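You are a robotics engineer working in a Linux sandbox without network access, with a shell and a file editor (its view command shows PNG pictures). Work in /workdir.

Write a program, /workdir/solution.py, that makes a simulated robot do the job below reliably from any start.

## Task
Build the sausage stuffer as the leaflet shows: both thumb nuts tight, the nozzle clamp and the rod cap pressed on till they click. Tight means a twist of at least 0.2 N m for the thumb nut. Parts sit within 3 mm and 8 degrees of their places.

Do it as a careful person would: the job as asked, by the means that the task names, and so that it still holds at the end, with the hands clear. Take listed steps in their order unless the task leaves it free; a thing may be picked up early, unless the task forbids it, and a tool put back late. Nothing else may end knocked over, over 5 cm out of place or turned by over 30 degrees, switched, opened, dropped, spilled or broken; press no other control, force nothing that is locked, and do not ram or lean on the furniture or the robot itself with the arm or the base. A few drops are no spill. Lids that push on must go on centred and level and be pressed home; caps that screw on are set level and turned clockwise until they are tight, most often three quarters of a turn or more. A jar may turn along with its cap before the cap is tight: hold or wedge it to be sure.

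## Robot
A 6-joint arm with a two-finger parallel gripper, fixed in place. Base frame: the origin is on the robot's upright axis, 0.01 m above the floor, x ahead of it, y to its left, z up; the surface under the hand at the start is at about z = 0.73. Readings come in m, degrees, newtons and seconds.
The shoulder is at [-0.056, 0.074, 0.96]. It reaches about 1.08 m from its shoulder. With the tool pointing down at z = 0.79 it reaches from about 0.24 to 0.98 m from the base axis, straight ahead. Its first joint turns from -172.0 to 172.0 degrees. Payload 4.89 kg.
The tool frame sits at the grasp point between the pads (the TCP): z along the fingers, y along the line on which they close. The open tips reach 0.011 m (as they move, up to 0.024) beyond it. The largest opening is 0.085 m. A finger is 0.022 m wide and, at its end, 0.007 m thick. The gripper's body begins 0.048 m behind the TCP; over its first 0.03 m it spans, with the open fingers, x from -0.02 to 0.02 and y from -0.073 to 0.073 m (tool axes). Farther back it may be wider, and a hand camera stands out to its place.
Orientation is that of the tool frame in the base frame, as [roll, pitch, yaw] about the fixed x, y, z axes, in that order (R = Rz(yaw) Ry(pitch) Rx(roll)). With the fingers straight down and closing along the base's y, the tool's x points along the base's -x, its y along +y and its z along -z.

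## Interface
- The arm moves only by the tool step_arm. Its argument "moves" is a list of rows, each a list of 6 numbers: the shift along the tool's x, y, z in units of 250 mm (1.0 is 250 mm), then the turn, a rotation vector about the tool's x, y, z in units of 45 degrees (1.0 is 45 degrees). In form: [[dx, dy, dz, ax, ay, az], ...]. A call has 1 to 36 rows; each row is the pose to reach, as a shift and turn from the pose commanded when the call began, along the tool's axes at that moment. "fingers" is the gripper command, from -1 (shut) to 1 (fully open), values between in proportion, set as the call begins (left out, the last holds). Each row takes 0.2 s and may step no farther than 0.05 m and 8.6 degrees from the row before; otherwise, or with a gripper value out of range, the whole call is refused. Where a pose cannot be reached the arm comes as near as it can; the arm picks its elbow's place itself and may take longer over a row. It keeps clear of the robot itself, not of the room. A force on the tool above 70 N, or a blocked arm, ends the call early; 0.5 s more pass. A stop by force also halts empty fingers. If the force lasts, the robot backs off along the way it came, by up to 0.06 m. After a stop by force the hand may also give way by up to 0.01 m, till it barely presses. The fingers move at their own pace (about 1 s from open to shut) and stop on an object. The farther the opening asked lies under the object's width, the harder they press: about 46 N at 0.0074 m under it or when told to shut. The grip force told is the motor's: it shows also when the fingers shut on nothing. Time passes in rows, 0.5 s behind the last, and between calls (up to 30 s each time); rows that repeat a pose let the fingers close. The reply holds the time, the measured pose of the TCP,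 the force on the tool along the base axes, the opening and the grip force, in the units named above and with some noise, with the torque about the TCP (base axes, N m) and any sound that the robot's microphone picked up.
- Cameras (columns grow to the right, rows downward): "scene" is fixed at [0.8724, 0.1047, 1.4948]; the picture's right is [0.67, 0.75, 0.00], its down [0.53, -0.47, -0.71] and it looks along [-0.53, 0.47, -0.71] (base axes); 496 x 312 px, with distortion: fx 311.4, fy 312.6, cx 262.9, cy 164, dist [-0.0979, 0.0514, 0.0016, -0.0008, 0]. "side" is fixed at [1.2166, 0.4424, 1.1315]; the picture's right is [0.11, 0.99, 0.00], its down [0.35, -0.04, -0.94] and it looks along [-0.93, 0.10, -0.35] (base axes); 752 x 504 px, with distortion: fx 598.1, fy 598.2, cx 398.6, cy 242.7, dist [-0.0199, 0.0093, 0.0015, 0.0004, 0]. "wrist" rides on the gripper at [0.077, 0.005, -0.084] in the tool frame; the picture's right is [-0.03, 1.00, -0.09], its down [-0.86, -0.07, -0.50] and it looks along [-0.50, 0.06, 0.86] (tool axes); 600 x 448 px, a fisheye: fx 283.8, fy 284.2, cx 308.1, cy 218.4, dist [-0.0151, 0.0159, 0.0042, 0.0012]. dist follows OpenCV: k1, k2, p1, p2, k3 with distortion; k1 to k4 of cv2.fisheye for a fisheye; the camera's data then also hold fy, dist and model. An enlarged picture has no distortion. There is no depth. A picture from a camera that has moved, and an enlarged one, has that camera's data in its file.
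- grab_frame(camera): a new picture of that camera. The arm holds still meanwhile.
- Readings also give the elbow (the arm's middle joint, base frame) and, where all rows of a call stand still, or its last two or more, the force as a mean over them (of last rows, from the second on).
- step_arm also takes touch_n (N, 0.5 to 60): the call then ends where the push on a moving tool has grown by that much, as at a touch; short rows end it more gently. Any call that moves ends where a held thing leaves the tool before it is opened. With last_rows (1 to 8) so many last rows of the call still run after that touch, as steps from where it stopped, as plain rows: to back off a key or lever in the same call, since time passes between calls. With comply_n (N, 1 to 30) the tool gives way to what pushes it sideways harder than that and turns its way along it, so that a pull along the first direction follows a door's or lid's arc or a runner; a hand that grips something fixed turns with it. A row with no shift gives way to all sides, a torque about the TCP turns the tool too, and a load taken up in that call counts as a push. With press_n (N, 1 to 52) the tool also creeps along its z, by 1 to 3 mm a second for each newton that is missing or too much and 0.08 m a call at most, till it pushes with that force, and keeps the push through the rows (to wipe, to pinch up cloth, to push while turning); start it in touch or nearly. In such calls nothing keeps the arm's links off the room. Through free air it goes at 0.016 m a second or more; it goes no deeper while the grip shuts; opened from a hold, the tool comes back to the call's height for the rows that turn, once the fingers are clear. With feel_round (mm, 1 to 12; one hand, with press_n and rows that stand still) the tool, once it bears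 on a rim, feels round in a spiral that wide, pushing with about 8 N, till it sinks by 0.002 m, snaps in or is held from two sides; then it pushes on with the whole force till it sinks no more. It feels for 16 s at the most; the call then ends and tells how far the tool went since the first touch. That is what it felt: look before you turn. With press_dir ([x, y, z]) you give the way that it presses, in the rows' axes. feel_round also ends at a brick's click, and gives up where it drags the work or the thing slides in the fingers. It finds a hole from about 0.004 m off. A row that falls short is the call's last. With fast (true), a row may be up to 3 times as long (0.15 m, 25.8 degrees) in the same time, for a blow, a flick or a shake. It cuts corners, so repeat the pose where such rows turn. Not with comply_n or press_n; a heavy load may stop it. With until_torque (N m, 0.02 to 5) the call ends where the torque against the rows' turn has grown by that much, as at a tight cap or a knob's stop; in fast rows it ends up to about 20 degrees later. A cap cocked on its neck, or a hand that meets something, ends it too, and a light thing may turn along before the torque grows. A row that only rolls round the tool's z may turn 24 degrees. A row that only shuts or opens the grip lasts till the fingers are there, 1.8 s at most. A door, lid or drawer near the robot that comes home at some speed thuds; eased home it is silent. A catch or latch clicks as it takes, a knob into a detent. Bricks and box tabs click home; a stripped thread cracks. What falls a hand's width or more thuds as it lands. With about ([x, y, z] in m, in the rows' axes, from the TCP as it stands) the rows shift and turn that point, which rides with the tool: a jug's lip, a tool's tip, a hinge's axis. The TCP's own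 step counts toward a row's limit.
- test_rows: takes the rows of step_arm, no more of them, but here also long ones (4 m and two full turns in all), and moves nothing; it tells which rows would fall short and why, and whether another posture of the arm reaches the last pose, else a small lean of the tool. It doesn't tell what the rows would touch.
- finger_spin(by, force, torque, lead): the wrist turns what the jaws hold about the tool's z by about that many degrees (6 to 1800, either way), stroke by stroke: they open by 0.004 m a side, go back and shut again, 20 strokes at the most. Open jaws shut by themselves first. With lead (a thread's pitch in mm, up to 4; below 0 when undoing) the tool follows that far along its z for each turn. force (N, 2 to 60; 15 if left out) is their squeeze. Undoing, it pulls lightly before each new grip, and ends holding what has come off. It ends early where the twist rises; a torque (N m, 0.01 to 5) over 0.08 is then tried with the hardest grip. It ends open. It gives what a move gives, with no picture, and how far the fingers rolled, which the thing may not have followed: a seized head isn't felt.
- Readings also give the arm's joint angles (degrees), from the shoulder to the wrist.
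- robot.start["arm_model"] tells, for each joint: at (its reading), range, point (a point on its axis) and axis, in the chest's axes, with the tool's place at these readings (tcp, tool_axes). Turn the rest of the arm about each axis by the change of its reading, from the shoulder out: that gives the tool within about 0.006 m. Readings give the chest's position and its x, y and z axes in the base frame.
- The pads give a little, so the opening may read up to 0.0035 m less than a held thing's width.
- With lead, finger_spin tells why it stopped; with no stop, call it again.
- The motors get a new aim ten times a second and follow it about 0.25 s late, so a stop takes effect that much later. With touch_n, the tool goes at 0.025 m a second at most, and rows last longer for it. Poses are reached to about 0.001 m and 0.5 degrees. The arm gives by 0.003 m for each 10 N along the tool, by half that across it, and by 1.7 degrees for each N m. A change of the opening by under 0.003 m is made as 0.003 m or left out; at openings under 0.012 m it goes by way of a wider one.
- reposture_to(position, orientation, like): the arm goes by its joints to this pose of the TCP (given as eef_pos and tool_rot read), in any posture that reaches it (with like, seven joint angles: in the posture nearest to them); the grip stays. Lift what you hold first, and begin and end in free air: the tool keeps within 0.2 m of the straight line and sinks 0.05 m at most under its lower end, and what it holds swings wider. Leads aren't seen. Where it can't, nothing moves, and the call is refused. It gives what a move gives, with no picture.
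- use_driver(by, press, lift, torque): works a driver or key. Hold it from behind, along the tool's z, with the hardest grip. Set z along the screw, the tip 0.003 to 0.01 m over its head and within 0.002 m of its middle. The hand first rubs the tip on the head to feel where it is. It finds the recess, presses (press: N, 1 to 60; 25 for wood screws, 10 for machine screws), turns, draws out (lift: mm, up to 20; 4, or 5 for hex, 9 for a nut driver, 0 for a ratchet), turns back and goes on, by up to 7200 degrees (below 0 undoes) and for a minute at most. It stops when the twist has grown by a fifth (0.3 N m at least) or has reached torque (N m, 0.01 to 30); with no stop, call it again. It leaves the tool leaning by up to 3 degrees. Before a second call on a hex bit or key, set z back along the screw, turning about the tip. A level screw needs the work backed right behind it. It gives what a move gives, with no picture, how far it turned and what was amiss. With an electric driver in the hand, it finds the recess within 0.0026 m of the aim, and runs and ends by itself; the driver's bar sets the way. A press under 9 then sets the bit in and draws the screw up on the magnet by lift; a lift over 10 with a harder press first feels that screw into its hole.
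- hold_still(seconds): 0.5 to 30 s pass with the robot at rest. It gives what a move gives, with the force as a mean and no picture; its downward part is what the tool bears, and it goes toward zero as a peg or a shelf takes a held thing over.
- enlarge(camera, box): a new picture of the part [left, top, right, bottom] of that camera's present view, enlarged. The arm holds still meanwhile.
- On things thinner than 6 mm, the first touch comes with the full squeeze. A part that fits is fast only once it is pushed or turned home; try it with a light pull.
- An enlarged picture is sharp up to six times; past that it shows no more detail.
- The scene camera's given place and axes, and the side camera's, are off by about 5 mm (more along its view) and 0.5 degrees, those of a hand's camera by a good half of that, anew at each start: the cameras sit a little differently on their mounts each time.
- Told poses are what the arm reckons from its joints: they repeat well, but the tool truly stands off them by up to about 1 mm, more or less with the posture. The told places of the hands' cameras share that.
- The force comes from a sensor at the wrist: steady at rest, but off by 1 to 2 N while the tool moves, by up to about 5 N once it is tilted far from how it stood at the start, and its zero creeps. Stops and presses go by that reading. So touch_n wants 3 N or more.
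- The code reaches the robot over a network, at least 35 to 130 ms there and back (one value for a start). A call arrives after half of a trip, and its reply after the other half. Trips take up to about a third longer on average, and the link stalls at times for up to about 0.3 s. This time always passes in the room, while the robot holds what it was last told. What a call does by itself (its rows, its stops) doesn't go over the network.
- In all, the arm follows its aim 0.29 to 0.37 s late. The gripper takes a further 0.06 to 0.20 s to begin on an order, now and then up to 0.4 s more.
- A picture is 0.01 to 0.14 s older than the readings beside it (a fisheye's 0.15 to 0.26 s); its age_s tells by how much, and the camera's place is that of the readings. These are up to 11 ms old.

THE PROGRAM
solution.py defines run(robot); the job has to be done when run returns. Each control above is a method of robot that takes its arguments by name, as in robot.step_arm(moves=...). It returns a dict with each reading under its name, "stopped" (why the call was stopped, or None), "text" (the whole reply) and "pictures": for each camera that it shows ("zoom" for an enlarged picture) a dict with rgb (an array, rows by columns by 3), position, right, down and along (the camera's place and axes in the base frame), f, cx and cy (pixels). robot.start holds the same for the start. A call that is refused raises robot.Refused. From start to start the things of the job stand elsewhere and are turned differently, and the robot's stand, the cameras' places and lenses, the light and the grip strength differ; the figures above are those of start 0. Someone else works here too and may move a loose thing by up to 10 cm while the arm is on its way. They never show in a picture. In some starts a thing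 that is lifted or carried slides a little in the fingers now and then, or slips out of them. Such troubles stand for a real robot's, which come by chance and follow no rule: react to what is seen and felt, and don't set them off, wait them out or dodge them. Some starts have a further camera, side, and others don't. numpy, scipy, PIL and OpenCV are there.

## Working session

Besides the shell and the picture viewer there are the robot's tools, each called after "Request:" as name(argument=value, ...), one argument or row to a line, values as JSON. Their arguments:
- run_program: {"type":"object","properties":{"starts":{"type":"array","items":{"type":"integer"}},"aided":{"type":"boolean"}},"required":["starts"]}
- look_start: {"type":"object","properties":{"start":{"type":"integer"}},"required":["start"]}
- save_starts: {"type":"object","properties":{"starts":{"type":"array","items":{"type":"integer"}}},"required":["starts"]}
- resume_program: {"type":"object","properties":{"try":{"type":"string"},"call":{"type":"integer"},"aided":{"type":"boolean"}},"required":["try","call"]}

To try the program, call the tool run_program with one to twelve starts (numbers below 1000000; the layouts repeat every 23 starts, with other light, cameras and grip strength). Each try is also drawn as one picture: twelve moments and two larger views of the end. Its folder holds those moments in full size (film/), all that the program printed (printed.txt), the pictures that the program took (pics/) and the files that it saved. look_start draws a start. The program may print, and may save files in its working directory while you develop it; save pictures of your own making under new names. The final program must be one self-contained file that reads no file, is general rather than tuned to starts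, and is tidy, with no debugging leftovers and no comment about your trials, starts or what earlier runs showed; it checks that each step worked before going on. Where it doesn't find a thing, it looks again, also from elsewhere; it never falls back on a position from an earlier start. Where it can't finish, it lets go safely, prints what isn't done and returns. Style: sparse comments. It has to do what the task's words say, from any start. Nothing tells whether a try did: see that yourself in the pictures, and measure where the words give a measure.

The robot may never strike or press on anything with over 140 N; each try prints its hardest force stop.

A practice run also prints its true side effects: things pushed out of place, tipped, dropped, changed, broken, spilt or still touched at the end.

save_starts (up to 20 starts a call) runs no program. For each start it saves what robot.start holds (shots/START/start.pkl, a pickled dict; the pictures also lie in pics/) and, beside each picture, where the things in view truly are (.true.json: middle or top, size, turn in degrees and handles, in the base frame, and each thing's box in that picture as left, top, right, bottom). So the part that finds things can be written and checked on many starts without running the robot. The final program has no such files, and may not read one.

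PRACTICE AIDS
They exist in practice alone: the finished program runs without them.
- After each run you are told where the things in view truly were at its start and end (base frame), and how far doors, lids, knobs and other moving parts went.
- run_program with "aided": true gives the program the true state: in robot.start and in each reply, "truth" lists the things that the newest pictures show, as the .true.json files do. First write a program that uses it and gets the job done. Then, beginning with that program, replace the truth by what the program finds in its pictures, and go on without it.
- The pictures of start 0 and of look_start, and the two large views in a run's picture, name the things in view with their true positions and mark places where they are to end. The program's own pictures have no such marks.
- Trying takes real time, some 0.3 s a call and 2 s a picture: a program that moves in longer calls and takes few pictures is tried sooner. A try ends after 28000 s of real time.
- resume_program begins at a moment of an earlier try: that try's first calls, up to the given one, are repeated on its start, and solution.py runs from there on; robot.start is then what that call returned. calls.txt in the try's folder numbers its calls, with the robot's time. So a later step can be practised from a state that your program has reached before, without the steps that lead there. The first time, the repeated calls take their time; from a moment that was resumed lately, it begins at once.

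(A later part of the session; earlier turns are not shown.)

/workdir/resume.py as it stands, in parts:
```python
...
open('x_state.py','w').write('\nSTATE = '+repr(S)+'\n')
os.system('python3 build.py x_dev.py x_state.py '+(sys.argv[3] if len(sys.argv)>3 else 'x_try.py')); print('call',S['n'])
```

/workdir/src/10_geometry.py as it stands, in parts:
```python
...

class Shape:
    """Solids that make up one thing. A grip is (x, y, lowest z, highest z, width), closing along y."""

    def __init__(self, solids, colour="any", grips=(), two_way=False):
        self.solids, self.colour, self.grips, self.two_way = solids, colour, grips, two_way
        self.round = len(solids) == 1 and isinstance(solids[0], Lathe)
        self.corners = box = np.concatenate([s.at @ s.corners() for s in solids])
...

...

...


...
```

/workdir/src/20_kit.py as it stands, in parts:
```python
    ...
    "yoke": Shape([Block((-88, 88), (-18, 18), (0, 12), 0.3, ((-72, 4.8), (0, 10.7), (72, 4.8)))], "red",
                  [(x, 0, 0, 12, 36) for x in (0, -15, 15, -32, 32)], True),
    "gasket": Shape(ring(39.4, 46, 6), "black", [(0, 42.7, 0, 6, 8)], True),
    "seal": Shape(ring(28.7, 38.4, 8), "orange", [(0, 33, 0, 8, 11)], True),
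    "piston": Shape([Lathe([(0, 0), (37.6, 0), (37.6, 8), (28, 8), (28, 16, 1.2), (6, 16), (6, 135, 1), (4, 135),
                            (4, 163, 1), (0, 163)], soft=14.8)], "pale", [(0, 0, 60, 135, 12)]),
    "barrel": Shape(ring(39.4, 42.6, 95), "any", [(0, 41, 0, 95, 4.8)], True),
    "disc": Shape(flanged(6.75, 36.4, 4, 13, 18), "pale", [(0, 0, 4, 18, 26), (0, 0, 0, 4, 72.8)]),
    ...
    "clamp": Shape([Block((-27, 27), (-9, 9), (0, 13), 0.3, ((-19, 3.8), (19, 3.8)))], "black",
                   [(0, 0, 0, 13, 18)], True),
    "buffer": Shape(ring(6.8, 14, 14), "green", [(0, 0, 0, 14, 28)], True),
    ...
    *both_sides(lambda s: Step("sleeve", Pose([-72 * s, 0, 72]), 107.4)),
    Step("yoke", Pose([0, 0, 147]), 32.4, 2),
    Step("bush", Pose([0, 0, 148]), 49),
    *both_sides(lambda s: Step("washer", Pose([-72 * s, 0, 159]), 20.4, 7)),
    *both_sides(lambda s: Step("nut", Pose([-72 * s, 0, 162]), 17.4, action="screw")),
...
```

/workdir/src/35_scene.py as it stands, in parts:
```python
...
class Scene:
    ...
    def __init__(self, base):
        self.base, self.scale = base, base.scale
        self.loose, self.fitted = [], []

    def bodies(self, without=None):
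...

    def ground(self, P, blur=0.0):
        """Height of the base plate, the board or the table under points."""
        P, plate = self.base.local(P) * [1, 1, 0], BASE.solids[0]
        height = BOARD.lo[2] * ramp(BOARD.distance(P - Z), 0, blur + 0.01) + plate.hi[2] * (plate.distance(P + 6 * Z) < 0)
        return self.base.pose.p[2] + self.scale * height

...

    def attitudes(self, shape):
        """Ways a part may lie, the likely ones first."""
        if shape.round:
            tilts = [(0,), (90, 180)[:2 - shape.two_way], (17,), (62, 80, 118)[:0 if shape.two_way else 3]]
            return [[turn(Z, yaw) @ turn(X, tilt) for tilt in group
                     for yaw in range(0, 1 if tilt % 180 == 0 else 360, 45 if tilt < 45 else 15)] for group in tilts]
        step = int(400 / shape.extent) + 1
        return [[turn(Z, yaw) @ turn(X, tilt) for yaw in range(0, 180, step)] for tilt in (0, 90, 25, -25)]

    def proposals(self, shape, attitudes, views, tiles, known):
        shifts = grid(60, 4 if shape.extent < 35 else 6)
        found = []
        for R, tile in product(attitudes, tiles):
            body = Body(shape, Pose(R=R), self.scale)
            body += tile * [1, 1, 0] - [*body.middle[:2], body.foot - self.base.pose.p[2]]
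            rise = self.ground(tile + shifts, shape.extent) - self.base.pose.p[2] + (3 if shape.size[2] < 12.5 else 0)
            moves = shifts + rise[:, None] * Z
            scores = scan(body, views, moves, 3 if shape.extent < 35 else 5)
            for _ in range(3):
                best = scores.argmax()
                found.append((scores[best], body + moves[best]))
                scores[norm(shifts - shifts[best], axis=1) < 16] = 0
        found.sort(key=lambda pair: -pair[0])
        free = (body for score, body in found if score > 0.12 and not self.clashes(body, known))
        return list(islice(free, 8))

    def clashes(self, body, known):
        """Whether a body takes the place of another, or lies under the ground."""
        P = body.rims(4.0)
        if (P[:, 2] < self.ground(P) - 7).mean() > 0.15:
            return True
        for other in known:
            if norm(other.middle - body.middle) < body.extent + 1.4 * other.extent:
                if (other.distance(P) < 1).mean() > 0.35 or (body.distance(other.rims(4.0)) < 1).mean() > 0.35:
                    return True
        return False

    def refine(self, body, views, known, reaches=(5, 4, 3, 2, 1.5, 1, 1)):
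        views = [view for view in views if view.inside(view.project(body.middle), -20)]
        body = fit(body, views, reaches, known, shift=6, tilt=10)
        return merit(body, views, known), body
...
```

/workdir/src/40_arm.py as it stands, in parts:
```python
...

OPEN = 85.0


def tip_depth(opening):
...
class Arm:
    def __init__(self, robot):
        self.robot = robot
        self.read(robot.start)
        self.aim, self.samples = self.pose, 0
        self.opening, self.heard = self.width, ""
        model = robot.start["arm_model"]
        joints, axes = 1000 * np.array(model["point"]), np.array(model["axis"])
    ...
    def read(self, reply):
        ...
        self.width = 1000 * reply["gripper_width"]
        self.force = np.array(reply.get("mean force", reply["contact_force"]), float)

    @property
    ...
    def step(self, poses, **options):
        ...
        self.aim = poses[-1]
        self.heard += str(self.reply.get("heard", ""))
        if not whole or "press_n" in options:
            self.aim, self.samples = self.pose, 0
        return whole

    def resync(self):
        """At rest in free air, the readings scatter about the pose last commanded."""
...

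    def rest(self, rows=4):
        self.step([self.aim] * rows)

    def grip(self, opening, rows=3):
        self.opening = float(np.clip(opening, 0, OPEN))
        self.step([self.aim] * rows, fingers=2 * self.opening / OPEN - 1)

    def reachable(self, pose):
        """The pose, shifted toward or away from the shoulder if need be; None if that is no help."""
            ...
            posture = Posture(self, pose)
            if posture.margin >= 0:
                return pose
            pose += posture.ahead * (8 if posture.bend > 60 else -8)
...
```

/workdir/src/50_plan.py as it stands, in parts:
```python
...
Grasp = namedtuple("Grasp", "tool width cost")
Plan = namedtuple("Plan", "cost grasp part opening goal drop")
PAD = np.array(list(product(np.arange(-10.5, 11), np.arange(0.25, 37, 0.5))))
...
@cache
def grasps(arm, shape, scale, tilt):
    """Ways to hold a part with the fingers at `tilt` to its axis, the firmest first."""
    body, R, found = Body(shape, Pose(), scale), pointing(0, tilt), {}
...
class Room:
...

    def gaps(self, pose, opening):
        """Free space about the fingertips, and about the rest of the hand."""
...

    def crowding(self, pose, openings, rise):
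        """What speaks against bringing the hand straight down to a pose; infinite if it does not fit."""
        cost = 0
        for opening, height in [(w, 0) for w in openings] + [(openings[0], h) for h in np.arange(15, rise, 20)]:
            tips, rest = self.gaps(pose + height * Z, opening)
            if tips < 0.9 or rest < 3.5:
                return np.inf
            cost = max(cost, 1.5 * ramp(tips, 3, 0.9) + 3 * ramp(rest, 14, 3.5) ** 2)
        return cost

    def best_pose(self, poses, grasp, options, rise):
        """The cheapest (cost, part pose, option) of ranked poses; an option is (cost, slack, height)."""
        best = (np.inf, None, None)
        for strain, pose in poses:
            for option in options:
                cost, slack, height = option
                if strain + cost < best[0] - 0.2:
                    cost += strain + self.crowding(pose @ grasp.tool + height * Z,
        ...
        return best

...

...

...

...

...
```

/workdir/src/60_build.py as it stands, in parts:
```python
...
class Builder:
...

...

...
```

View /workdir/v/a.png

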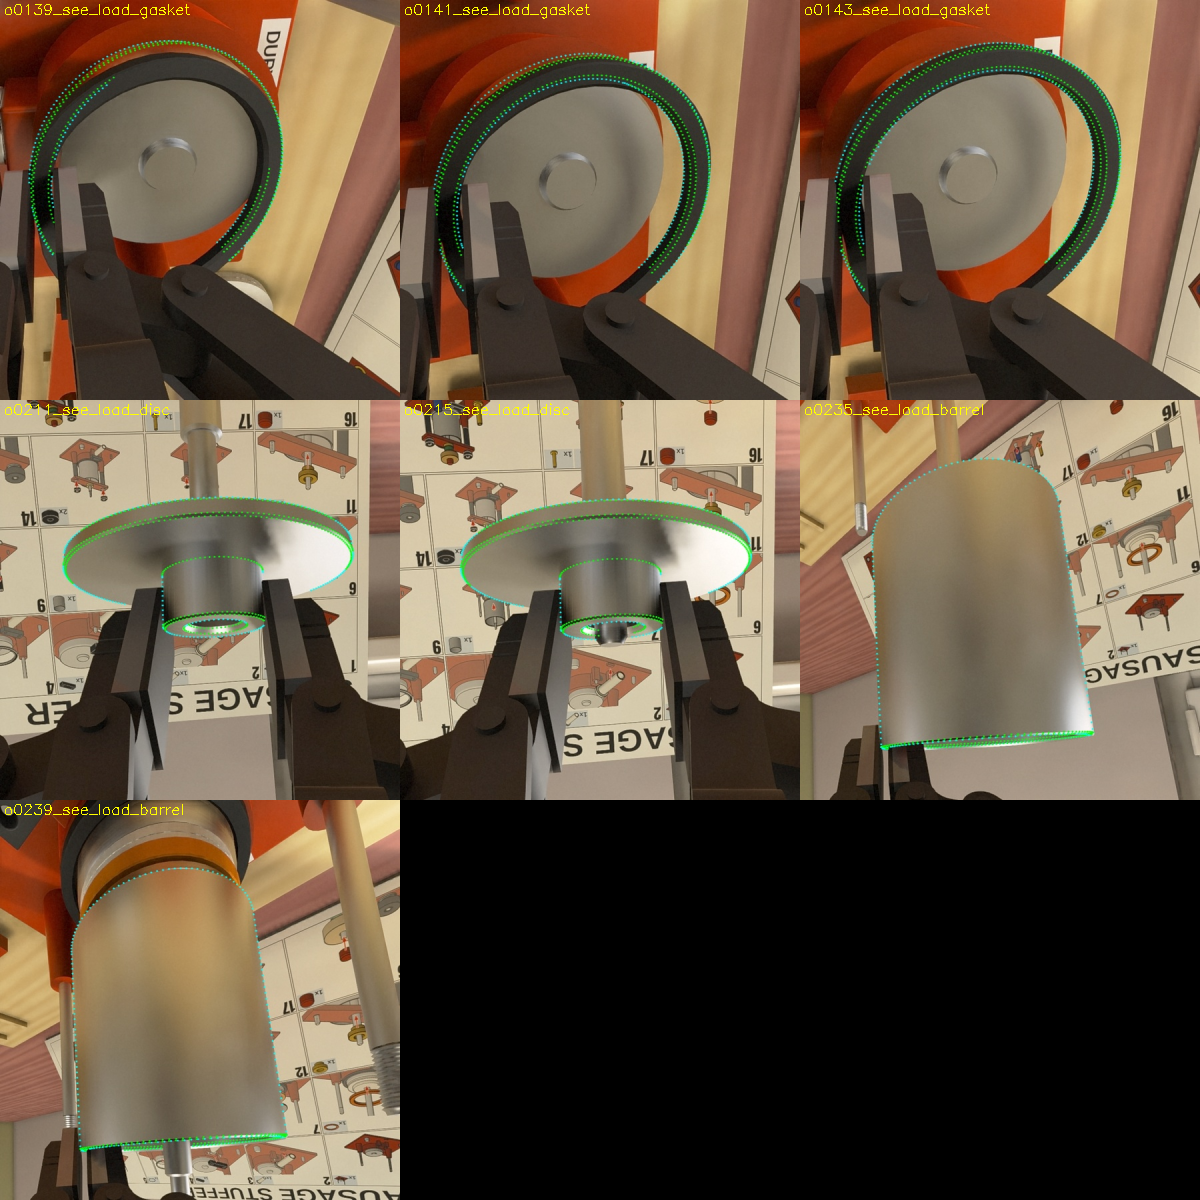

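View /workdir/runs/014_start0/film.png

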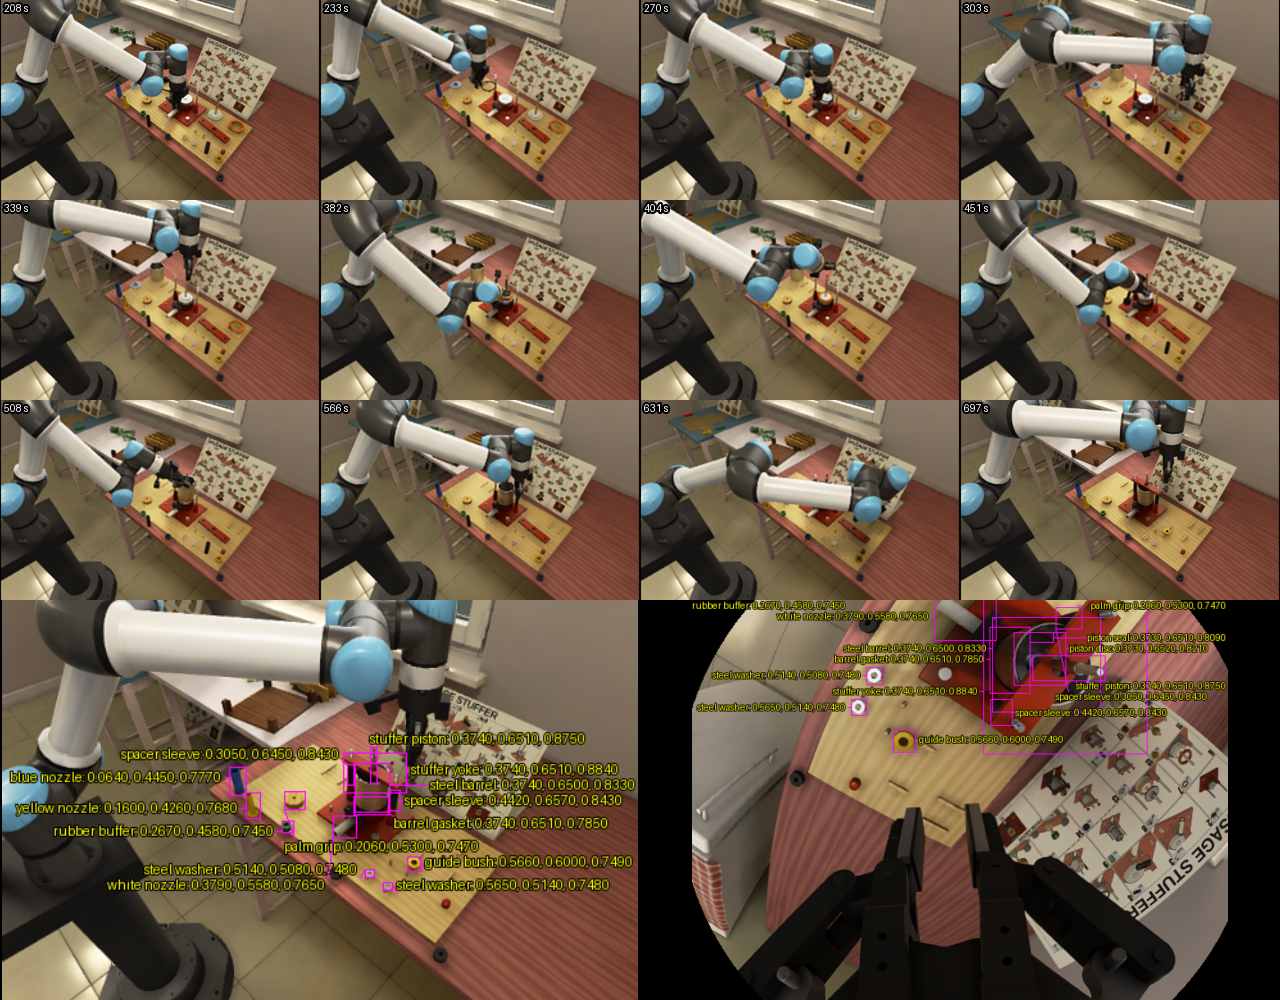

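```bash
cd /workdir
python3 - <<'EOF'
import re
p='src/10_geometry.py'; s=open(p).read()
s=s.replace('''class Shape:
    """Solids that make up one thing. A grip is (x, y, lowest z, highest z, width), closing along y."""

    def __init__(self, solids, colour="any", grips=(), two_way=False):
        self.solids, self.colour, self.grips, self.two_way = solids, colour, grips, two_way
''','''Grip = namedtuple("Grip", "low high width x y yaw", defaults=(0, 0, 0))


class Shape:
    """Solids that make up one thing. Its grips close along y, turned by their yaw."""

    def __init__(self, solids, colour="any", grips=(), two_way=False, limp=False):
        self.solids, self.colour, self.grips, self.two_way, self.limp = solids, colour, grips, two_way, limp
''')
open(p,'w').write(s)

p='src/20_kit.py'; s=open(p).read()
s=s.replace("[(x, 0, 0, 12, 36) for","[Grip(0, 12, 36, x) for")
s=s.replace('[(0, 42.7, 0, 6, 8)], True)','[Grip(0, 6, 8, y=42.7)], True, limp=True)').replace('[(0, 33, 0, 8, 11)]','[Grip(0, 8, 10.5, y=33.3)]').replace('[(0, 41, 0, 95, 4.8)]','[Grip(0, 95, 4.8, y=40.7)]')
s=s.replace('[(0, 0, 0, 13, 18)]','[Grip(0, 13, 18), Grip(0, 13, 54, yaw=90)]')
s=re.sub(r'\(0, 0, ([\d.]+), ([\d.]+), ([\d.]+)\)',r'Grip(\1, \2, \3)',s)
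s=s.replace('32.4, 2)','32.4)').replace('20.4, 7)','20.4, 4)')
open(p,'w').write(s)

p='src/35_scene.py'; s=open(p).read()
s=s.replace('''        self.loose, self.fitted = [], []
''','''        self.sticks = Body(STICKS, base.pose, base.scale)
        self.loose, self.fitted, self.doubted = [], [], []
''')
s=s[:s.index('    def attitudes')]+'''    def attitudes(self, shape):
        """Ways a part may lie, the likely ones first."""
        if shape.round:
            tilts = [(0,), (90,), (17, 40)] if shape.two_way else [(0,), (90, 180), (17, 40), (62, 80, 102, 118, 150)]
            return [[turn(Z, yaw) @ turn(X, tilt) for tilt in group
                     for yaw in range(0, 1 if tilt % 180 == 0 else 360, 15 if 45 < tilt < 135 else 45)] for group in tilts]
        leans = [[np.eye(3)], [turn(X, 90), turn(Y, 90)], [turn(X, 25), turn(X, -25), turn(Y, 12), turn(Y, -12)]]
        return [[turn(Z, yaw) @ R for R in group for yaw in range(0, 180, int(400 / shape.extent) + 1)] for group in leans]

    def proposals(self, shape, attitudes, views, tiles, levels):
        flat = grid(60, 4 if shape.extent < 35 else 6)
        found = []
        for R, tile in product(attitudes, tiles):
            body = Body(shape, Pose(R=R), self.scale)
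            body += tile * [1, 1, 0] - [*body.middle[:2], body.foot - self.base.pose.p[2]]
            rise = self.ground(tile + flat, shape.extent) - self.base.pose.p[2] + (3 if shape.size[2] < 12.5 else 0)
            shifts = np.concatenate([flat + (rise[:, None] + level) * Z for level in levels])
            scores = scan(body, views, shifts, 3 if shape.extent < 35 else 5)
            for _ in range(2 + len(levels)):
                best = scores.argmax()
                found.append((scores[best], body + shifts[best]))
                scores[norm(shifts - shifts[best], axis=1) < 16] = 0
        found.sort(key=lambda pair: -pair[0])
        free = (body for score, body in found if score > 0.12 and not self.clashes(body, self.bodies()))
        return list(islice(free, 10 + 2 * len(levels)))

    def clashes(self, body, known):
        """Whether a body takes the place of another, or lies under the ground."""
        P = body.rims(4.0)
        if (P[:, 2] < self.ground(P) - 7).mean() > 0.15:
            return True
        for other in known:
            if norm(other.middle - body.middle) < body.extent + 1.4 * other.extent:
                if other.shape is body.shape and norm(other.middle - body.middle) < body.size.min() / 2 + 4:
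                    return True
                inside = -1.5 if other is self.base or other in self.fitted else 1
                if max((other.distance(P) < inside).mean(), (body.distance(other.rims(4.0)) < inside).mean()) > 0.35:
                    return True
        return False

    def hover(self, body, known):
        """How far a body is from resting on something; below zero if it is sunk into the ground."""
        P = body.cloud()
        gap = (P[:, 2] - self.ground(P, 0, 1.5)).min()
        for other in known + [self.sticks]:
            if gap > 1 and norm(other.middle - body.middle) < body.extent + 1.4 * other.extent:
                gap = min(gap, abs(other.distance(P).min()))
        return gap

    def refine(self, body, views, known, reaches=(5, 4, 3, 2, 1.5, 1, 0.7, 0.5)):
        """A body fitted to the views, after the score that it gets."""
        views = [view for view in views if view.inside(view.project(body.middle), -20)]
        body = fit(body, views, reaches, known, shift=6, tilt=10)
        doubts = sum(old.shape is body.shape and norm(old.middle - body.middle) < 6 for old in self.doubted)
        return merit(body, views, known) * (0.5 + 0.5 * ramp(abs(self.hover(body, known)), 4.5, 2)) * 0.85 ** doubts, body

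    def search(self, shape, count, views, tiles, levels=(0,), least=SURE):
        """Adds up to `count` parts of a shape that the views show in the tiles."""
        found, known = [], self.bodies()
        for attitudes in self.attitudes(shape):
            found += [self.refine(body, views, known) for body in self.proposals(shape, attitudes, views, tiles, levels)]
            found.sort(key=lambda pair: -pair[0])
            chosen = {}
            for score, body in found:
                if score > least and len(chosen) < count and not self.clashes(body, known + list(chosen)):
                    chosen[body] = score
            if len(chosen) == count and min(chosen.values()) > 0.55:
                break
        self.loose += chosen
        return chosen

    def tiles(self, centre, radius):
        """Middles of squares that cover the table about a point."""
        cells = centre + grid(720, 120)
        local = self.base.local(cells)
        return cells[(norm(cells - centre, axis=1) < radius) & (local[:, 0] > -500) & (np.abs(local[:, 1] + 30) < 280)]
'''
s=s.replace('''    def ground(self, P, blur=0.0):
        """Height of the base plate, the board or the table under points."""
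        P, plate = self.base.local(P) * [1, 1, 0], BASE.solids[0]
        height = BOARD.lo[2] * ramp(BOARD.distance(P - Z), 0, blur + 0.01) + plate.hi[2] * (plate.distance(P + 6 * Z) < 0)
''','''    def ground(self, P, blur=0.0, inset=0.0):
        """Height of the base plate, the board or the table under points."""
        P, plate = self.base.local(P) * [1, 1, 0], BASE.solids[0]
        height = (BOARD.lo[2] * ramp(BOARD.distance(P - 4 * Z) + inset, 0, blur + 0.01)
                  + plate.hi[2] * (plate.distance(P + 6 * Z) + inset < 0))
''')
open(p,'w').write(s)

p='src/40_arm.py'; s=open(p).read()
s=s.replace('''        self.robot = robot
        self.read(robot.start)
        self.aim, self.samples = self.pose, 0
        self.opening, self.heard = self.width, ""
''','''        self.robot, self.heard = robot, ""
        self.read(robot.start)
        self.aim, self.samples = self.pose, 0
''')
s=s.replace('''        self.force = np.array(reply.get("mean force", reply["contact_force"]), float)
''','''        self.heard += str(reply.get("heard", ""))
''')
s=s.replace('''        self.heard += str(self.reply.get("heard", ""))
        if not whole or "press_n" in options:
            self.aim, self.samples = self.pose, 0
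''','''        if not whole or "press_n" in options:
            self.aim, self.samples = self.pose, 0
        if "left the tool" in str(self.reply["stopped"]):
            raise Trouble("the part slipped out of the fingers")
''')
s=s.replace('''    def rest(self, rows=4):
        self.step([self.aim] * rows)

    def grip(self, opening, rows=3):
        self.opening = float(np.clip(opening, 0, OPEN))
        self.step([self.aim] * rows, fingers=2 * self.opening / OPEN - 1)
''','''    def press(self, force, rows=6, **options):
        self.step([self.aim] * rows, press_n=force, press_dir=[*map(float, -self.aim.R[2])], **options)

    def grip(self, opening, rows=3):
        self.step([self.aim] * rows, fingers=float(np.clip(2 * opening / OPEN - 1, -1, 1)))

    def twirl(self, **options):
        self.read(self.robot.finger_spin(**options))
        self.aim, self.samples = self.pose, 0
''')
open(p,'w').write(s)

p='src/50_plan.py'; s=open(p).read()
s=s.replace('"cost grasp part opening goal drop"','"cost grasp part opening goal"')
a=s.index('@cache\ndef grasps'); b=s.index('    def gaps(')
s=s[:a]+'''@cache
def grasps(arm, shape, scale, tilt, yaw):
    """Ways to hold a part with the fingers at `tilt` to its axis, the firmest first."""
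    R, found = pointing(0, tilt), {}
    cloud = Body(shape, Pose(), scale).cloud()
    pad = PAD[:, :1] * R[:, 0] - PAD[:, 1:] * R[:, 2]
    grips = [grip for grip in shape.grips if grip.yaw == yaw]
    for grip, bite, span in product(grips, (30, 22, 45, 16, 12, 9.5, 7.5, 6, 4.5, 3.5, 2.2), (37, 16, 8)):
        low, high, width, x, y = scale * np.array(grip[:5])
        z = high - bite - pad[:, 2].min() if abs(tilt) <= 90 else low + bite - pad[:, 2].max()
        touching = pad[(pad[:, 2] + z > low) & (pad[:, 2] + z < high) & (PAD[:, 1] < span)]
        if len(touching) < min(70, 6 * (high - low)) + 10:
            continue
        for side in {y, -y}:
            tool = Pose(R=turn(Z, yaw)) @ Pose([x - touching[:, 0].mean(), side, z] - tip_depth(width) * R[:, 2], R)
            gaps = box_gaps(arm.hand(round(width + 0.6)), tool.inv @ cloud)
            if gaps[:8].min() > -0.7 and gaps[8:].min() > min(2, gaps[:8].min()) - 0.01 and gaps[10:].min() > 4:
                cost = 60 / np.sqrt(min(len(touching), 800)) + abs(x) / 15 + 0.3 * (bite > 30) + (width > 50)
                found.setdefault(tuple(np.round(tool.p / 0.9)), Grasp(tool, width, cost))
    return sorted(found.values(), key=lambda grasp: grasp.cost)


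class Room:
    """What the arm has to keep clear of."""

    def __init__(self, arm, scene, without=None):
        self.arm, self.scene = arm, scene
        base = scene.base
        self.keep_out = Body(KEEP_OUT, base.pose, base.scale)
        clouds = [body.cloud() for body in scene.bodies(without) + [scene.sticks]]
        P = np.concatenate(clouds + [base.world(P) for P in BOARD.rims(4)])
        self.points = P[P[:, 2].argsort()]
        self.tree = cKDTree(self.points)

    def near(self, body, margin):
        """Obstacle points about a body, in its own frame."""
        lowest = body.world(body.shape.corners)[:, 2].min() - margin
        P = body.local(self.points[np.searchsorted(self.points[:, 2], lowest):])
        for k in range(3):
            P = P[np.abs(P[:, k] - body.shape.middle[k]) < body.shape.size[k] / 2 + margin]
        return P

'''+s[b:]
a=s.index('    def crowding('); b=s.index('    def is_clear(')
s=s[:a]+'''    def crowding(self, pose, openings, rise):
        """What speaks against bringing the hand straight down to a pose; infinite if it does not fit."""
        cost = 0
        for opening, height in [(w, 0) for w in openings] + [(openings[0], h) for h in np.arange(15, rise, 20)]:
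            tips, rest = self.gaps(pose + height * Z, opening)
            if tips < 0.3 or rest < 3.5:
                return np.inf
            cost = max(cost, 2.5 * ramp(tips, 3, 0.3) ** 2 + 3 * ramp(rest, 14, 3.5) ** 2)
        return cost

    def best_pose(self, poses, grasp, slacks, rise, limit=np.inf):
        """The cheapest (cost, part pose, opening) of ranked poses."""
        best = (np.inf, None, None)
        for (strain, pose), (extra, slack) in product(poses, enumerate(slacks)):
            if strain + extra < min(best[0] - 0.2, limit):
                opening = min(OPEN, grasp.width + slack)
                cost = strain + extra + self.crowding(pose @ grasp.tool, (opening, grasp.width), rise)
                best = min(best, (cost, pose, opening), key=lambda found: found[0])
        return best

    def ranked(self, poses, grasp, rise):
        strains = [(self.strain(pose @ grasp.tool), pose) for pose in poses]
        return sorted((pair for pair in strains if pair[0] < np.inf
                       and Posture(self.arm, pair[1] @ grasp.tool + rise * Z).margin >= 0), key=lambda pair: pair[0])

    def plan(self, part, goals, rise, tilts=range(-150, 151, 10), avoid=()):
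        """The best way to take a part and lower it to one of the goal poses, or None."""
        best = Plan(np.inf, *[None] * 4)
        picks, lift = twins(part, 15), max(40, self.scene.rise(part))
        overhung = norm((part.middle - self.scene.base.pose.p)[:2]) < 190

        def least(way):
            z = pointing(way[1], way[0])[:, 2]
            return sum(min(angle(pose.R @ z, -Z) for pose in poses) ** 2 for poses in (picks, goals)) / 1600

        for way in sorted(product(tilts, {grip.yaw for grip in part.shape.grips}), key=least):
            options = grasps(self.arm, part.shape, part.scale, *way) if least(way) < min(6.5, best.cost - 2) else []
            if not options:
                continue
            starts = sorted(((strain + 3 * sum((pose @ options[0].tool).gap(old)[1] < 35 for old in avoid), pose)
                             for strain, pose in self.ranked(picks, options[0], lift)), key=lambda pair: pair[0])
            ends = self.ranked(goals, options[0], rise) if starts else []
            for grasp in options if ends else ():
                spare = best.cost - 0.2 - grasp.cost
                if starts[0][0] + ends[0][0] > spare:
                    break
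                placing, goal, _ = self.best_pose(ends, grasp, [7], 0, spare - starts[0][0])
                if starts[0][0] + placing < spare:
                    picking, pose, opening = self.best_pose(starts, grasp, [16, 8], 200 if overhung else 40, spare - placing)
                    if picking + placing < spare:
                        best = Plan(grasp.cost + picking + placing, grasp, part.moved(pose), opening, goal)
        return best if best.grasp else None

    def free_spots(self, radius):
        """Places on the board with room for a part, the roomiest and handiest first."""
        base = self.scene.base
        cells = grid(340, 10)
        cells = base.world(cells[BOARD.distance(cells - Z) < 0])
        tall = self.points[self.points[:, 2] > base.pose.p[2] + 25]
        low, high = (cKDTree(P[:, :2]).query(cells[:, :2])[0] for P in (self.points, tall))
        reach = norm((cells - self.arm.origin)[:, :2], axis=1)
        scores = (10 * np.minimum(low - radius, 6) + np.minimum(low - radius, 25) + 0.5 * np.minimum(high, 130)
                  + 0.5 * np.minimum(self.keep_out.distance(cells), 130) - 0.5 * np.maximum(abs(reach - 680), 100))
        for _ in range(4):
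            spot = cells[scores.argmax()]
            scores[norm(cells - spot, axis=1) < 60] = -np.inf
            yield spot

'''+s[b:]
open(p,'w').write(s)

p='src/60_build.py'; s=open(p).read()
a=s.index('    def red_spots('); b=s.index('    def calibrate(')
head='''

# ---------------------------------------------------------------- looking

class Lookout:
    """Carries the hand's camera about and keeps the scene up to date."""

    def __init__(self, robot):
        self.robot, self.arm = robot, Arm(robot)
        self.scene = self.load = None

    def travel(self, goal, rest=0):
        self.arm.go(Room(self.arm, self.scene).route(goal, self.load), rest)

    def vantage(self, target, yaw, tilt, distance, side=0):
        R = pointing(yaw, tilt)
        return Pose(target - R @ (distance * turn(X, side) @ turn(Y, -15) @ Z + self.arm.camera.p), R)

    def stand(self, poses):
        """Goes to the first of the poses that is free and in reach, if there is one."""
        room = Room(self.arm, self.scene)
        for pose in poses:
            if (pose and Posture(self.arm, pose).margin >= 2 and room.is_clear(pose, None, 20)
                    and min(room.gaps(pose, OPEN)) > 15):
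                self.travel(pose, rest=5)
                return True
        return False

'''
tail='''    def circle(self):
        """Pictures of the base from all round."""
        arm, base = self.arm, self.scene.base
        target = base.world([0, -20, 50])
        bearing, views = heading(target - arm.origin), []
        for yaw, tilt, distance in ((-100, 0, 330), (-30, 25, 300), (20, 15, 500), (60, 30, 310), (110, 20, 420),
                                    (150, 0, 310)):
            if self.stand(arm.reachable(self.vantage(target, bearing + yaw, tilt, distance + more)) for more in (0, 50)):
                views += [arm.picture(target, 145), arm.picture(base.world([0, -35, 50]), 62)]
        return [view for view in views if view]

    def calibrate(self, first):
        """Finds the base's pose and size, and the camera's true seat."""
        arm, views = self.arm, [first] + self.circle()
        base, arm.mount = fit(self.scene.base, views, np.repeat((8, 6, 4, 3, 2, 1.2, 0.8, 0.6, 0.5), 2), tilt=0.1,
                              grow=0.03, mount=arm.mount)
        if support(base, views) < 0.45:
            raise Trouble("the base could not be measured")
        self.scene = Scene(base)
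        arm.white = self.scene.white(views)

    def survey(self, turned):
        """Pictures of the whole work place from several stands."""
        arm, base = self.arm, self.scene.base
        patches = base.world(list(product((-330, -110, 110, 330, 500), (-150, 60), [10])))
        views = []
        for target in base.world([(-300, -140, 0), (-260, 40, 0), (-90, -130, 0), (100, -150, 0), (200, 20, 0),
                                  (330, -20, 0), (310, -160, 0)]):
            yaw = heading(target - arm.origin) + turned
            poses = [self.vantage(target, yaw, tilt, 420) for tilt in (0, -15, 15, 30)]
            if self.stand(poses + [arm.reachable(poses[0], 3)]):
                eye = arm.pose @ arm.camera
                views += [arm.picture(patch, 165) for patch in patches
                          if angle(patch - eye.p, -Z) < 48 and norm(patch - target) < 225]
        return [view for view in views if view]

    def take_stock(self, effort=0):
        """Finds the loose parts anew; with more effort, from other sides and on the stuffer itself too."""
        scene = self.scene
        views = self.survey((0, 70, -70, 130)[effort % 4]) + (self.circle() if effort else [])
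        old, scene.loose = scene.loose, []
        for part in old:
            score, seen = scene.refine(part, views, scene.bodies(), (2, 1, 0.7, 0.5))
            scene.loose += [seen] * int(score > 0.5)
        centre = scene.base.world([0, -40, 0])
        for name, shape in SHAPES.items():
            wanted = sum(step.name == name for step in STEPS[len(scene.fitted):])
            for radius, levels in [(620, (0,)), (180, range(0, 170, 7))][:1 + bool(effort)]:
                count = wanted - sum(part.shape is shape for part in scene.loose)
                if count > 0:
                    scene.search(shape, count, views, scene.tiles(centre, radius), levels, SURE - 0.04 * effort)

    def close_up(self, body, margin=10.0):
        return self.arm.picture(body.middle, body.extent + margin)

    def another_look(self, body, views, margin=14.0):
        """Adds a close-up from a new direction in which little hides the body."""
        arm, others, options = self.arm, self.scene.bodies(body), []
        facing_now = heading(-arm.aim.R[:, 1]) - 90
        P = body.rims(body.shape.extent / 2)
        for yaw, tilt, side in product((0, 50, -50, 100, -100, 180), (-15, 5, 35), (-20, 20)):
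            poses = [self.vantage(body.middle, facing_now + yaw, tilt, body.extent + far, side) for far in (200, 270, 350)]
            eye = poses[0] @ arm.camera.p
            if all(angle(eye - body.middle, view.pose.p - body.middle) > 28 for view in views):
                hidden = np.any([other.hides(P + 2 * unit(eye - P), eye) for other in others], axis=0).mean()
                options += [(6 * hidden + abs(yaw) / 100 + abs(tilt + 5) / 60 + 0.6 * k, pose) for k, pose in enumerate(poses)]
        if self.stand(pose for _, pose in sorted(options, key=lambda pair: pair[0])):
            return [view for view in views + [self.close_up(body, margin)] if view]
        return views

    def inspect(self, part):
        """Measures a loose part from close by; None if it is not there."""
        scene = self.scene
        views = self.another_look(part, self.another_look(part, []))
        scene.loose.remove(part)
        others = scene.bodies()
        score, seen = scene.refine(part, views, others)
        if score < 0.55:
            scene.search(part.shape, 1, views, [part.middle], least=score)
            seen = scene.loose.pop() if len(scene.bodies()) > len(others) else seen
        if support(seen, views, others) < (0.3 if part.shape.limp else 0.45):
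            scene.doubted.append(part)
            return None
        seen += np.clip(-scene.hover(seen, others), 0, 1.5) * Z
        scene.loose.append(seen)
        return seen

    def find(self, goal):
        """A loose part of the kind that belongs at a goal."""
        for effort in range(5):
            while parts := [part for part in self.scene.loose if part.shape is goal.shape]:
                part = self.inspect(min(parts, key=lambda part: norm(part.middle - goal.middle)))
                if part:
                    return part
            if effort < 4:
                self.take_stock(effort)
        raise Missing("a part is nowhere to be seen")

    def look_over(self, goal, gate):
        """The part as it is seen at or above its place; None if it is not there."""
        others = self.scene.bodies()
        views = [view for view in [self.close_up(goal)] if view]
        for _ in range(3):
            seen = fit(goal, views, (2, 1.5, 1, 0.7, 0.5), others, shift=1, tilt=2, yaw=2)
            if support(seen, views, others) > 0.55 and is_seated(seen, goal):
                return seen
            views = self.another_look(goal, views, min(gate, 30) + 5)
        guesses = [goal + height * Z for height in np.arange(0, gate + 4, 2.5)]
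        seen = max((fit(guess, views, others=others, shift=2, tilt=6) for guess in guesses),
                   key=lambda body: merit(body, views, others))
        return seen if support(seen, views, others) > 0.4 else None


def is_seated(body, goal):
    return norm(body.middle - goal.middle) < 2.2 and angle(body.pose.axis, goal.pose.axis) < 5


def upright(body, goal):
    """The pose nearest to a body's own in which it looks as it does at the goal."""
    return Pose(goal.p, swing(body.pose.axis, goal.axis) @ body.pose.R) if body.shape.round else goal


# ---------------------------------------------------------------- the job

class Builder(Lookout):
    def __init__(self, robot):
        super().__init__(robot)
        self.failed_grips = []

    @property
    def held(self):
        return self.load.moved(self.arm.pose @ self.load.pose)

    def height(self, goal):
        return self.held.pose.p[2] - goal.p[2]

    def take(self, part, plan):
        arm, scene = self.arm, self.scene
        tool = plan.part.pose @ plan.grasp.tool
        depth = min(part.top - (tool @ arm.hand(round(plan.opening)).corners)[:, 2].min(), 60) + 12
        above = tool + depth * unit(Z - tool.R[2, 1] * tool.R[:, 1])
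        arm.grip(plan.opening, 1)
        self.travel(above, rest=5)
        views, others = [view for view in [self.close_up(part)] if view], scene.bodies(part)
        seen = fit(part, views, (2, 1.5, 1, 0.7, 0.5), others, shift=(1, 1, 0.05), tilt=0, yaw=0)
        self.failed_grips.append(tool)
        if any(view.sees(part.rims(), others).mean() > 0.3 for view in views):
            if support(seen, views, others) < 0.25:
                raise Trouble("the part is no longer where it was")
            tool += np.clip(seen.middle - part.middle, -1.5, 1.5)
        if not arm.feel(tool, 5) and not arm.feel(tool, 2) and arm.pose.gap(tool)[0] > 1.5:
            raise Trouble("the hand touched something on its way down")
        arm.grip(0)
        if abs(arm.width - plan.grasp.width + 0.7) > 3 or arm.width < 1.5:
            arm.grip(max(plan.opening, arm.width + 4))
            raise Trouble("the fingers missed the part")
        scene.loose.remove(part)
        self.load = part.moved(arm.pose.inv @ tool @ plan.grasp.tool.inv)
        lifted = arm.aim + 20 * Z
        if not arm.feel(lifted, 5, 15) and not arm.feel(lifted, 3, 15):
            self.let_go(20)
            raise Trouble("the part does not come up")
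        self.failed_grips.pop()

    def see_load(self):
        """Measures how the part sits in the fingers."""
        arm, held = self.arm, self.held
        if arm.width < 1.5:
            raise Trouble("the part slipped out of the fingers")
        view, others = self.close_up(held, 14), self.scene.bodies()
        if held.shape.limp or not view:
            return
        pads, y = arm.pose @ [0, 0, tip_depth(arm.width) - 8], arm.pose.R[:, 1]
        best = (-1, None)
        for roll, slide in product((0, 7, -7, 15, -15, 25, -25), (0, 3, 6, 10, 15, -4, -8)):
            guess = held.moved(held.pose.turned(turn(y, roll), pads)) + -slide * Z
            seen = fit(guess, [view], (3, 2, 1.5, 1, 1, 0.7, 0.5, 0.4), others, shift=1, tilt=3, yaw=1)
            score = support(seen, [view], others) - 0.002 * (abs(roll) + abs(slide))
            best = max(best, (score, seen), key=lambda pair: pair[0])
            if best[0] > 0.62:
                break
        if best[0] < 0.35:
            raise Trouble("the part is not seen well in the hand")
        self.load = best[1].moved(view.tool.inv @ best[1].pose)

    def bring(self, goal, goals, rise, drop):
        """Carries the held part to above a goal pose, or to another if the hand no longer fits there."""
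        arm, room = self.arm, Room(self.arm, self.scene)
        for _ in range(3):
            self.travel((goal + rise * Z) @ self.load.pose.inv, rest=5)
            self.see_load()
            goal, grasp = upright(self.held, goal), Grasp(self.load.pose.inv, arm.width, 0)
            tips, rest = room.gaps(goal @ grasp.tool + drop * Z, arm.width + 6)
            if tips > -1.2 and rest > 1 and room.strain(goal @ grasp.tool) < np.inf:
                arm.move(goal @ grasp.tool + rise * Z, 8)
                return goal
            ends = room.ranked([pose + (drop + 1) * Z for pose in goals], grasp, rise)
            goal = room.best_pose(ends, grasp, [6], 0)[1]
            if goal is None:
                break
            goal += -(drop + 1) * Z
        raise Trouble("the part sits badly in the fingers")

    def line_up(self, goal, height):
        """Brings the held part to a height straight above its goal."""
        arm = self.arm
        for _ in range(3):
            arm.feel(upright(self.held, goal + height * Z) @ self.load.pose.inv, 5)
            arm.move(arm.aim, rest=3)
            self.see_load()
            tool = upright(self.held, goal + height * Z) @ self.load.pose.inv
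            if max(tool.gap(arm.aim)) < 1.5:
                break
        arm.feel(tool, 3)

    def sink(self, goal, gate, drop):
        """Lowers the held part until it touches; tells whether it has come down far enough."""
        arm = self.arm
        for _ in range(6):
            before = self.height(goal)
            for height, stride in ((gate - 3, 2), (min(gate - 3, drop + 4), 5), (-3.5, 2)):
                if height < self.height(goal) - 1 and not arm.feel(arm.aim + (height - self.height(goal)) * Z, stride, 7):
                    break
            if self.height(goal) < min(drop + 1.6, gate + 1):
                return True
            if self.height(goal) > before - 1.5:
                break
        return False

    def insert(self, goal, gate, drop):
        arm = self.arm
        for spiral in (0, 3, 5):
            self.line_up(goal, max(gate, drop) + 5)
            if self.sink(goal, gate, drop):
                return
            arm.step([arm.aim] * 3)
            self.see_load()
            if spiral and self.height(goal) > drop + 1.6:
                arm.press(10, feel_round=spiral)
                arm.press(2)
            if self.height(goal) < drop + 1.6 or spiral and self.sink(goal, gate, drop):
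                return
        raise Trouble("the part does not go in")

    def let_go(self, rise):
        arm = self.arm
        self.load = None
        arm.grip(arm.width + 8)
        arm.move(arm.aim + 10 * Z, 5)
        arm.move(arm.reachable(arm.aim + rise * Z) or arm.aim, 25, rest=5)

    def click(self, forces):
        """Presses down harder and harder until the catch is heard."""
        arm = self.arm
        for force in forces:
            arm.press(force, 8)
            if "snap" in arm.heard or "click" in arm.heard:
                break
        arm.press(2)
        return "snap" in arm.heard or "click" in arm.heard

    def screw(self, goal):
        arm = self.arm
        for _ in range(4):
            arm.twirl(by=1800, force=15, torque=0.3, lead=1.25)
            print('height', self.height(goal))

    def resting_poses(self, part, spot, tilt):
        """Poses in which a part touches the board at a spot, with its axis at `tilt` from upright."""
        poses = []
        for yaw in range(0, 1 if part.shape.round and tilt % 180 == 0 else 360, 45):
            body = part.moved(Pose(R=turn(Z, yaw) @ turn(X, tilt)))
            poses += twins(body + (spot - [*body.middle[:2], body.foot]), 15 if tilt % 180 == 0 else 90, True)
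        return poses

    def set_down(self, pose):
        arm = self.arm
        self.travel((pose + 25 * Z) @ self.load.pose.inv, rest=3)
        arm.feel(arm.aim + -30 * Z, 3, 4)
        self.scene.loose.append(self.load.moved(pose))
        self.let_go(30)

    def restage(self, part):
        """Sets a part down where it is easier to take, as nearly upright as can be."""
        room = Room(self.arm, self.scene, part)
        flat = part.size[2] < part.size[1] / 3
        for tilt in (0, 60 if flat else 90, 180):
            for spot in room.free_spots(part.extent if tilt % 180 else part.size[0] / 2):
                plan = room.plan(part, self.resting_poses(part, spot + 2 * Z, tilt), 30, avoid=self.failed_grips)
                if plan and (norm((spot - part.middle)[:2]) > 30 or tilt < angle(part.pose.axis, Z) - 20):
                    self.take(part, plan)
                    return self.set_down(self.bring(plan.goal, [plan.goal], 30, 3))
        raise Trouble("there is no way to take the part")

    def free_hand(self):
        """Lifts the hand clear, and sets down what it still holds."""
        arm = self.arm
        if arm.width < 1.5 or arm.reply["grasp_force"] < 5 or "left the tool" in str(arm.reply["stopped"]):
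            self.load = None
        arm.feel(arm.reachable(arm.aim + 30 * Z) or arm.aim, 5, 25)
        arm.move(arm.aim, rest=4)
        if self.load:
            room, grasp = Room(arm, self.scene), Grasp(self.load.pose.inv, arm.width, 0)
            for lift, tilt, spot in product((2, 12), (0, 90, 180), list(room.free_spots(self.load.size[0] / 2))):
                poses = self.resting_poses(self.load, spot + lift * Z, tilt)
                pose = room.best_pose(room.ranked(poses, grasp, 30), grasp, [8], 0)[1]
                if pose:
                    return self.set_down(pose)

    def place(self, step, goal):
        """Takes a part and sets it on its place."""
        arm, scene = self.arm, self.scene
        gate, drop, rise = step.gate * scene.scale, step.drop * scene.scale, scene.rise(goal) + 24
        goals = twins(goal, 15, True)
        tilts = [0] if step.action == "screw" else range(-150, 151, 10)
        for _ in range(4):
            part = self.find(goal)
            plan = Room(arm, scene, part).plan(part, [pose + drop * Z for pose in goals], rise, tilts, self.failed_grips)
            if plan:
                break
            self.restage(part)
        else:
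            raise Trouble("there is no way to bring the part to its place")
        self.take(part, plan)
        pose = self.bring(plan.goal + -drop * Z, goals, rise, drop)
        if rise > gate + 45:
            self.line_up(pose, rise - 19)
        arm.heard = ""
        self.insert(pose, gate, gate if step.action == "screw" else drop)
        if step.action == "click":
            self.click((10, 20))
        if step.action == "screw":
            self.screw(pose)
        self.let_go(30)

    def fit_part(self, step):
        goal = self.scene.goal(step)
        self.failed_grips = []
        for _ in range(6):
            try:
                self.place(step, goal)
                seen = self.look_over(goal, step.gate)
                if seen and is_seated(seen, goal):
                    return self.scene.fitted.append(goal)
                raise Missing("not seated")
            except Trouble as trouble:
                print(f"{step.name}: {trouble}; trying again")
                self.free_hand()
        raise Missing("gave up")
'''
open(p,'w').write(head+s[a:b]+tail)
p='src/40_arm.py'; s=open(p).read()
s=s.replace('''

OPEN = 85.0''','''

class Missing(Exception):
    """The job cannot go on."""


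OPEN = 85.0''').replace("def reachable(self, pose):","def reachable(self, pose, margin=0):").replace("if posture.margin >= 0:\n                return pose","if posture.margin >= margin:\n                return pose")
open(p,'w').write(s)
s=open('x_try.py').read().replace("B.calibrate([B.find_base()])","B.calibrate(B.find_base())").replace("            for b in B.scene.loose: print(nameof(b), b.middle, angle(b.pose.axis, Z))\n",""); open('x_try.py','w').write(s)

p='x_dev.py'; s=open(p).read()
a=s.index('_fit = fit'); b=s.index('_plan = Room.plan')
s=s[:a]+'''PICS = []
_picture = Arm.picture
def picture(self, *a):
    v = _picture(self, *a)
    if v: PICS.append(v); del PICS[:-6]
    return v
Arm.picture = picture
def note(who, body, b, n0, others, R=np.eye(3)):
    views = [v for v in PICS if v.data['n'] > n0]; ok = b is not None; b = b or body
    print(f"SEE {who} {nameof(b)} {'' if ok else 'FAILED'}{[v.data['n'] for v in views]} at {b.middle.round(1)} d{((b.middle - body.middle) @ R).round(1)} rot{(turn_vector(b.pose.R @ body.pose.R.T) @ R).round(1)} tilt {angle(b.pose.axis, Z):.1f} sup {support(b, views, others):.2f} tint {tint(b, views, others):.2f}")
    with open('fits.pkl', 'ab') as f: pickle.dump(dict(n=LOGN[0], who=who, body=pack(body), result=pack(b), others=[pack(o) for o in others], meta=[meta(v) for v in views]), f)
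    for v in views: cv2.imwrite(f"o{v.data['n']:04d}_{who}_{nameof(b).replace(' ', '')}.jpg", overlay(v, [b], others))
def meta(v): return dict(k=v.data['k'], mount=((v.told.inv @ v.pose).p, (v.told.inv @ v.pose).R), white=v.white, tool=(v.tool.p, v.tool.R), w=2 * v.screens[0].shape.solids[1].lo[1])
def wrap(cls, name):
    def deco(f):
        old = getattr(cls, name); setattr(cls, name, lambda self, *a, **k: f(old, self, *a, **k))
    return deco
@wrap(Lookout, 'inspect')
def _(old, self, part):
    n = LOGN[0]; r = old(self, part); note('inspect', part, r, n, self.scene.bodies(r)); return r
@wrap(Lookout, 'look_over')
def _(old, self, goal, *a, **k):
    n = LOGN[0]; r = old(self, goal, *a, **k); note('over', goal, r, n, self.scene.bodies(goal)); return r
@wrap(Builder, 'see_load')
def _(old, self, *a, **k):
    n, h, r = LOGN[0], self.held, None
    try: out = old(self, *a, **k); r = self.held; return out
    finally: note('load', h, r, n, self.scene.bodies(), self.arm.pose.R)
@wrap(Builder, 'sink')
def _(old, self, goal, *a, **k):
    r = old(self, goal, *a, **k); print(f'SINK {r} h {self.height(goal):.1f}'); return r
@wrap(Scene, 'search')
def _(old, self, shape, count, views, tiles, *a, **k):
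    t = time.time(); known = self.bodies(); r = old(self, shape, count, views, tiles, *a, **k); dummy = Body(shape, Pose(), self.scale)
    print('SEARCH', nameof(dummy), count, len(views), len(tiles), [(round(float(v), 2), self.base.local(b.middle).round().tolist(), round(angle(b.pose.axis, Z))) for b, v in r.items()], f'{time.time() - t:.0f}s')
    with open('fits.pkl', 'ab') as f: pickle.dump(dict(n=LOGN[0], who='search', body=pack(dummy), result=pack(next(iter(r), dummy)), others=[pack(o) for o in known], meta=[meta(v) for v in views]), f)
    return r
'''+s[b:]
s=s.replace(" drop {p.drop:.1f}","").replace("and 'joints allow' not in a}","and 'joints allow' not in a and 'stopped in' not in a}")
open(p,'w').write(s)
EOF
python3 -m pyflakes src/60_build.py 2>/dev/null | grep -v undefined; python3 resume.py 014_start0 10; python3 -m pyflakes solution.py | head; grep -n "Grip(" src/20_kit.py | wc -l; cat t_plan.py t_search.py
```

```text
call 309
17
from dev import *
def one(s):
    arm,scene=offline(s); out=f'start {s}\n'
    for st in STEPS:
        t=time.time(); part=[b for b in scene.loose if b.shape is SHAPES[st.name]][0]; goal=scene.goal(st); rise=scene.rise(goal)
        room=Room(arm,scene,part); p=room.plan(part,twins(goal,15,True),rise+10,st.drop*scene.scale,**({'tilts':[0]} if st.action=='screw' else {}))
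        if p:
            a,b=p.part.pose@p.grasp.tool,p.goal@p.grasp.tool+p.drop*Z
            out+=f'{st.name:13} c{p.cost:.1f} g{p.grasp.cost:.1f} tilt {np.degrees(np.arctan2(p.grasp.tool.axis[0],-p.grasp.tool.axis[2])):.0f} tip {p.grasp.tool@[0,0,tip_depth(p.grasp.width)]} op {p.opening-p.grasp.width:.0f} drop {p.drop:.1f} rise {rise:.0f} gaps {np.array(room.gaps(a,p.opening)).round(1)} {np.array(room.gaps(b,p.grasp.width+7)).round(1)} {time.time()-t:.1f}s\n'
        else: out+=f'{st.name} NONE {time.time()-t:.1f}s\n'
        scene.loose.remove(part); scene.fitted.append(goal)
    return out
from multiprocessing import Pool
print(''.join(Pool(2).map(one,[int(a) for a in sys.argv[1:]])))
from dev import *
def one(s):
    V,b,m=load(s,['find','base','survey']); sc=Scene(b); w=sc.white(V); V=[v for v in V if v.tag!='base']
    for v in V: v.white=w
    T=true_bodies(s,b.scale); out=f'start {s}\n'; t0=time.time()
    for n,sh in SHAPES.items():
        t=time.time(); c=2 if n in('sleeve','nut','washer') else 1
        A=sc.search(sh,c,V,sc.tiles()); L=[]
        for a in A:
            e=[norm(a.middle-p.middle) for k,p,tl in T if k==n]
            L.append('%.2f e%.1f t%d'%([x for x,y in sc.found if y is a][0],min(e) if e else -1,angle(a.pose.axis,Z)))
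        rest=[x for x,y in sc.found if all(norm(y.middle-a.middle)>15 for a in A) and not sc.clashes(y,sc.bodies())]
        out+=f'{n[:6]}[{",".join(L)}|{max(rest+[0]):.2f}{" MISSING" if len(A)<c else ""}] '
    pickle.dump([(n,p.pose.p,p.pose.R) for p in sc.loose for n,sh in SHAPES.items() if sh is p.shape],open(f'parts{s}.pkl','wb'))
    return out+'%.0fs'%(time.time()-t0)
from multiprocessing import Pool
print('\n'.join(Pool(2).map(one,[int(a) for a in sys.argv[1:]])))
python3.13: No module named pyflakes
```

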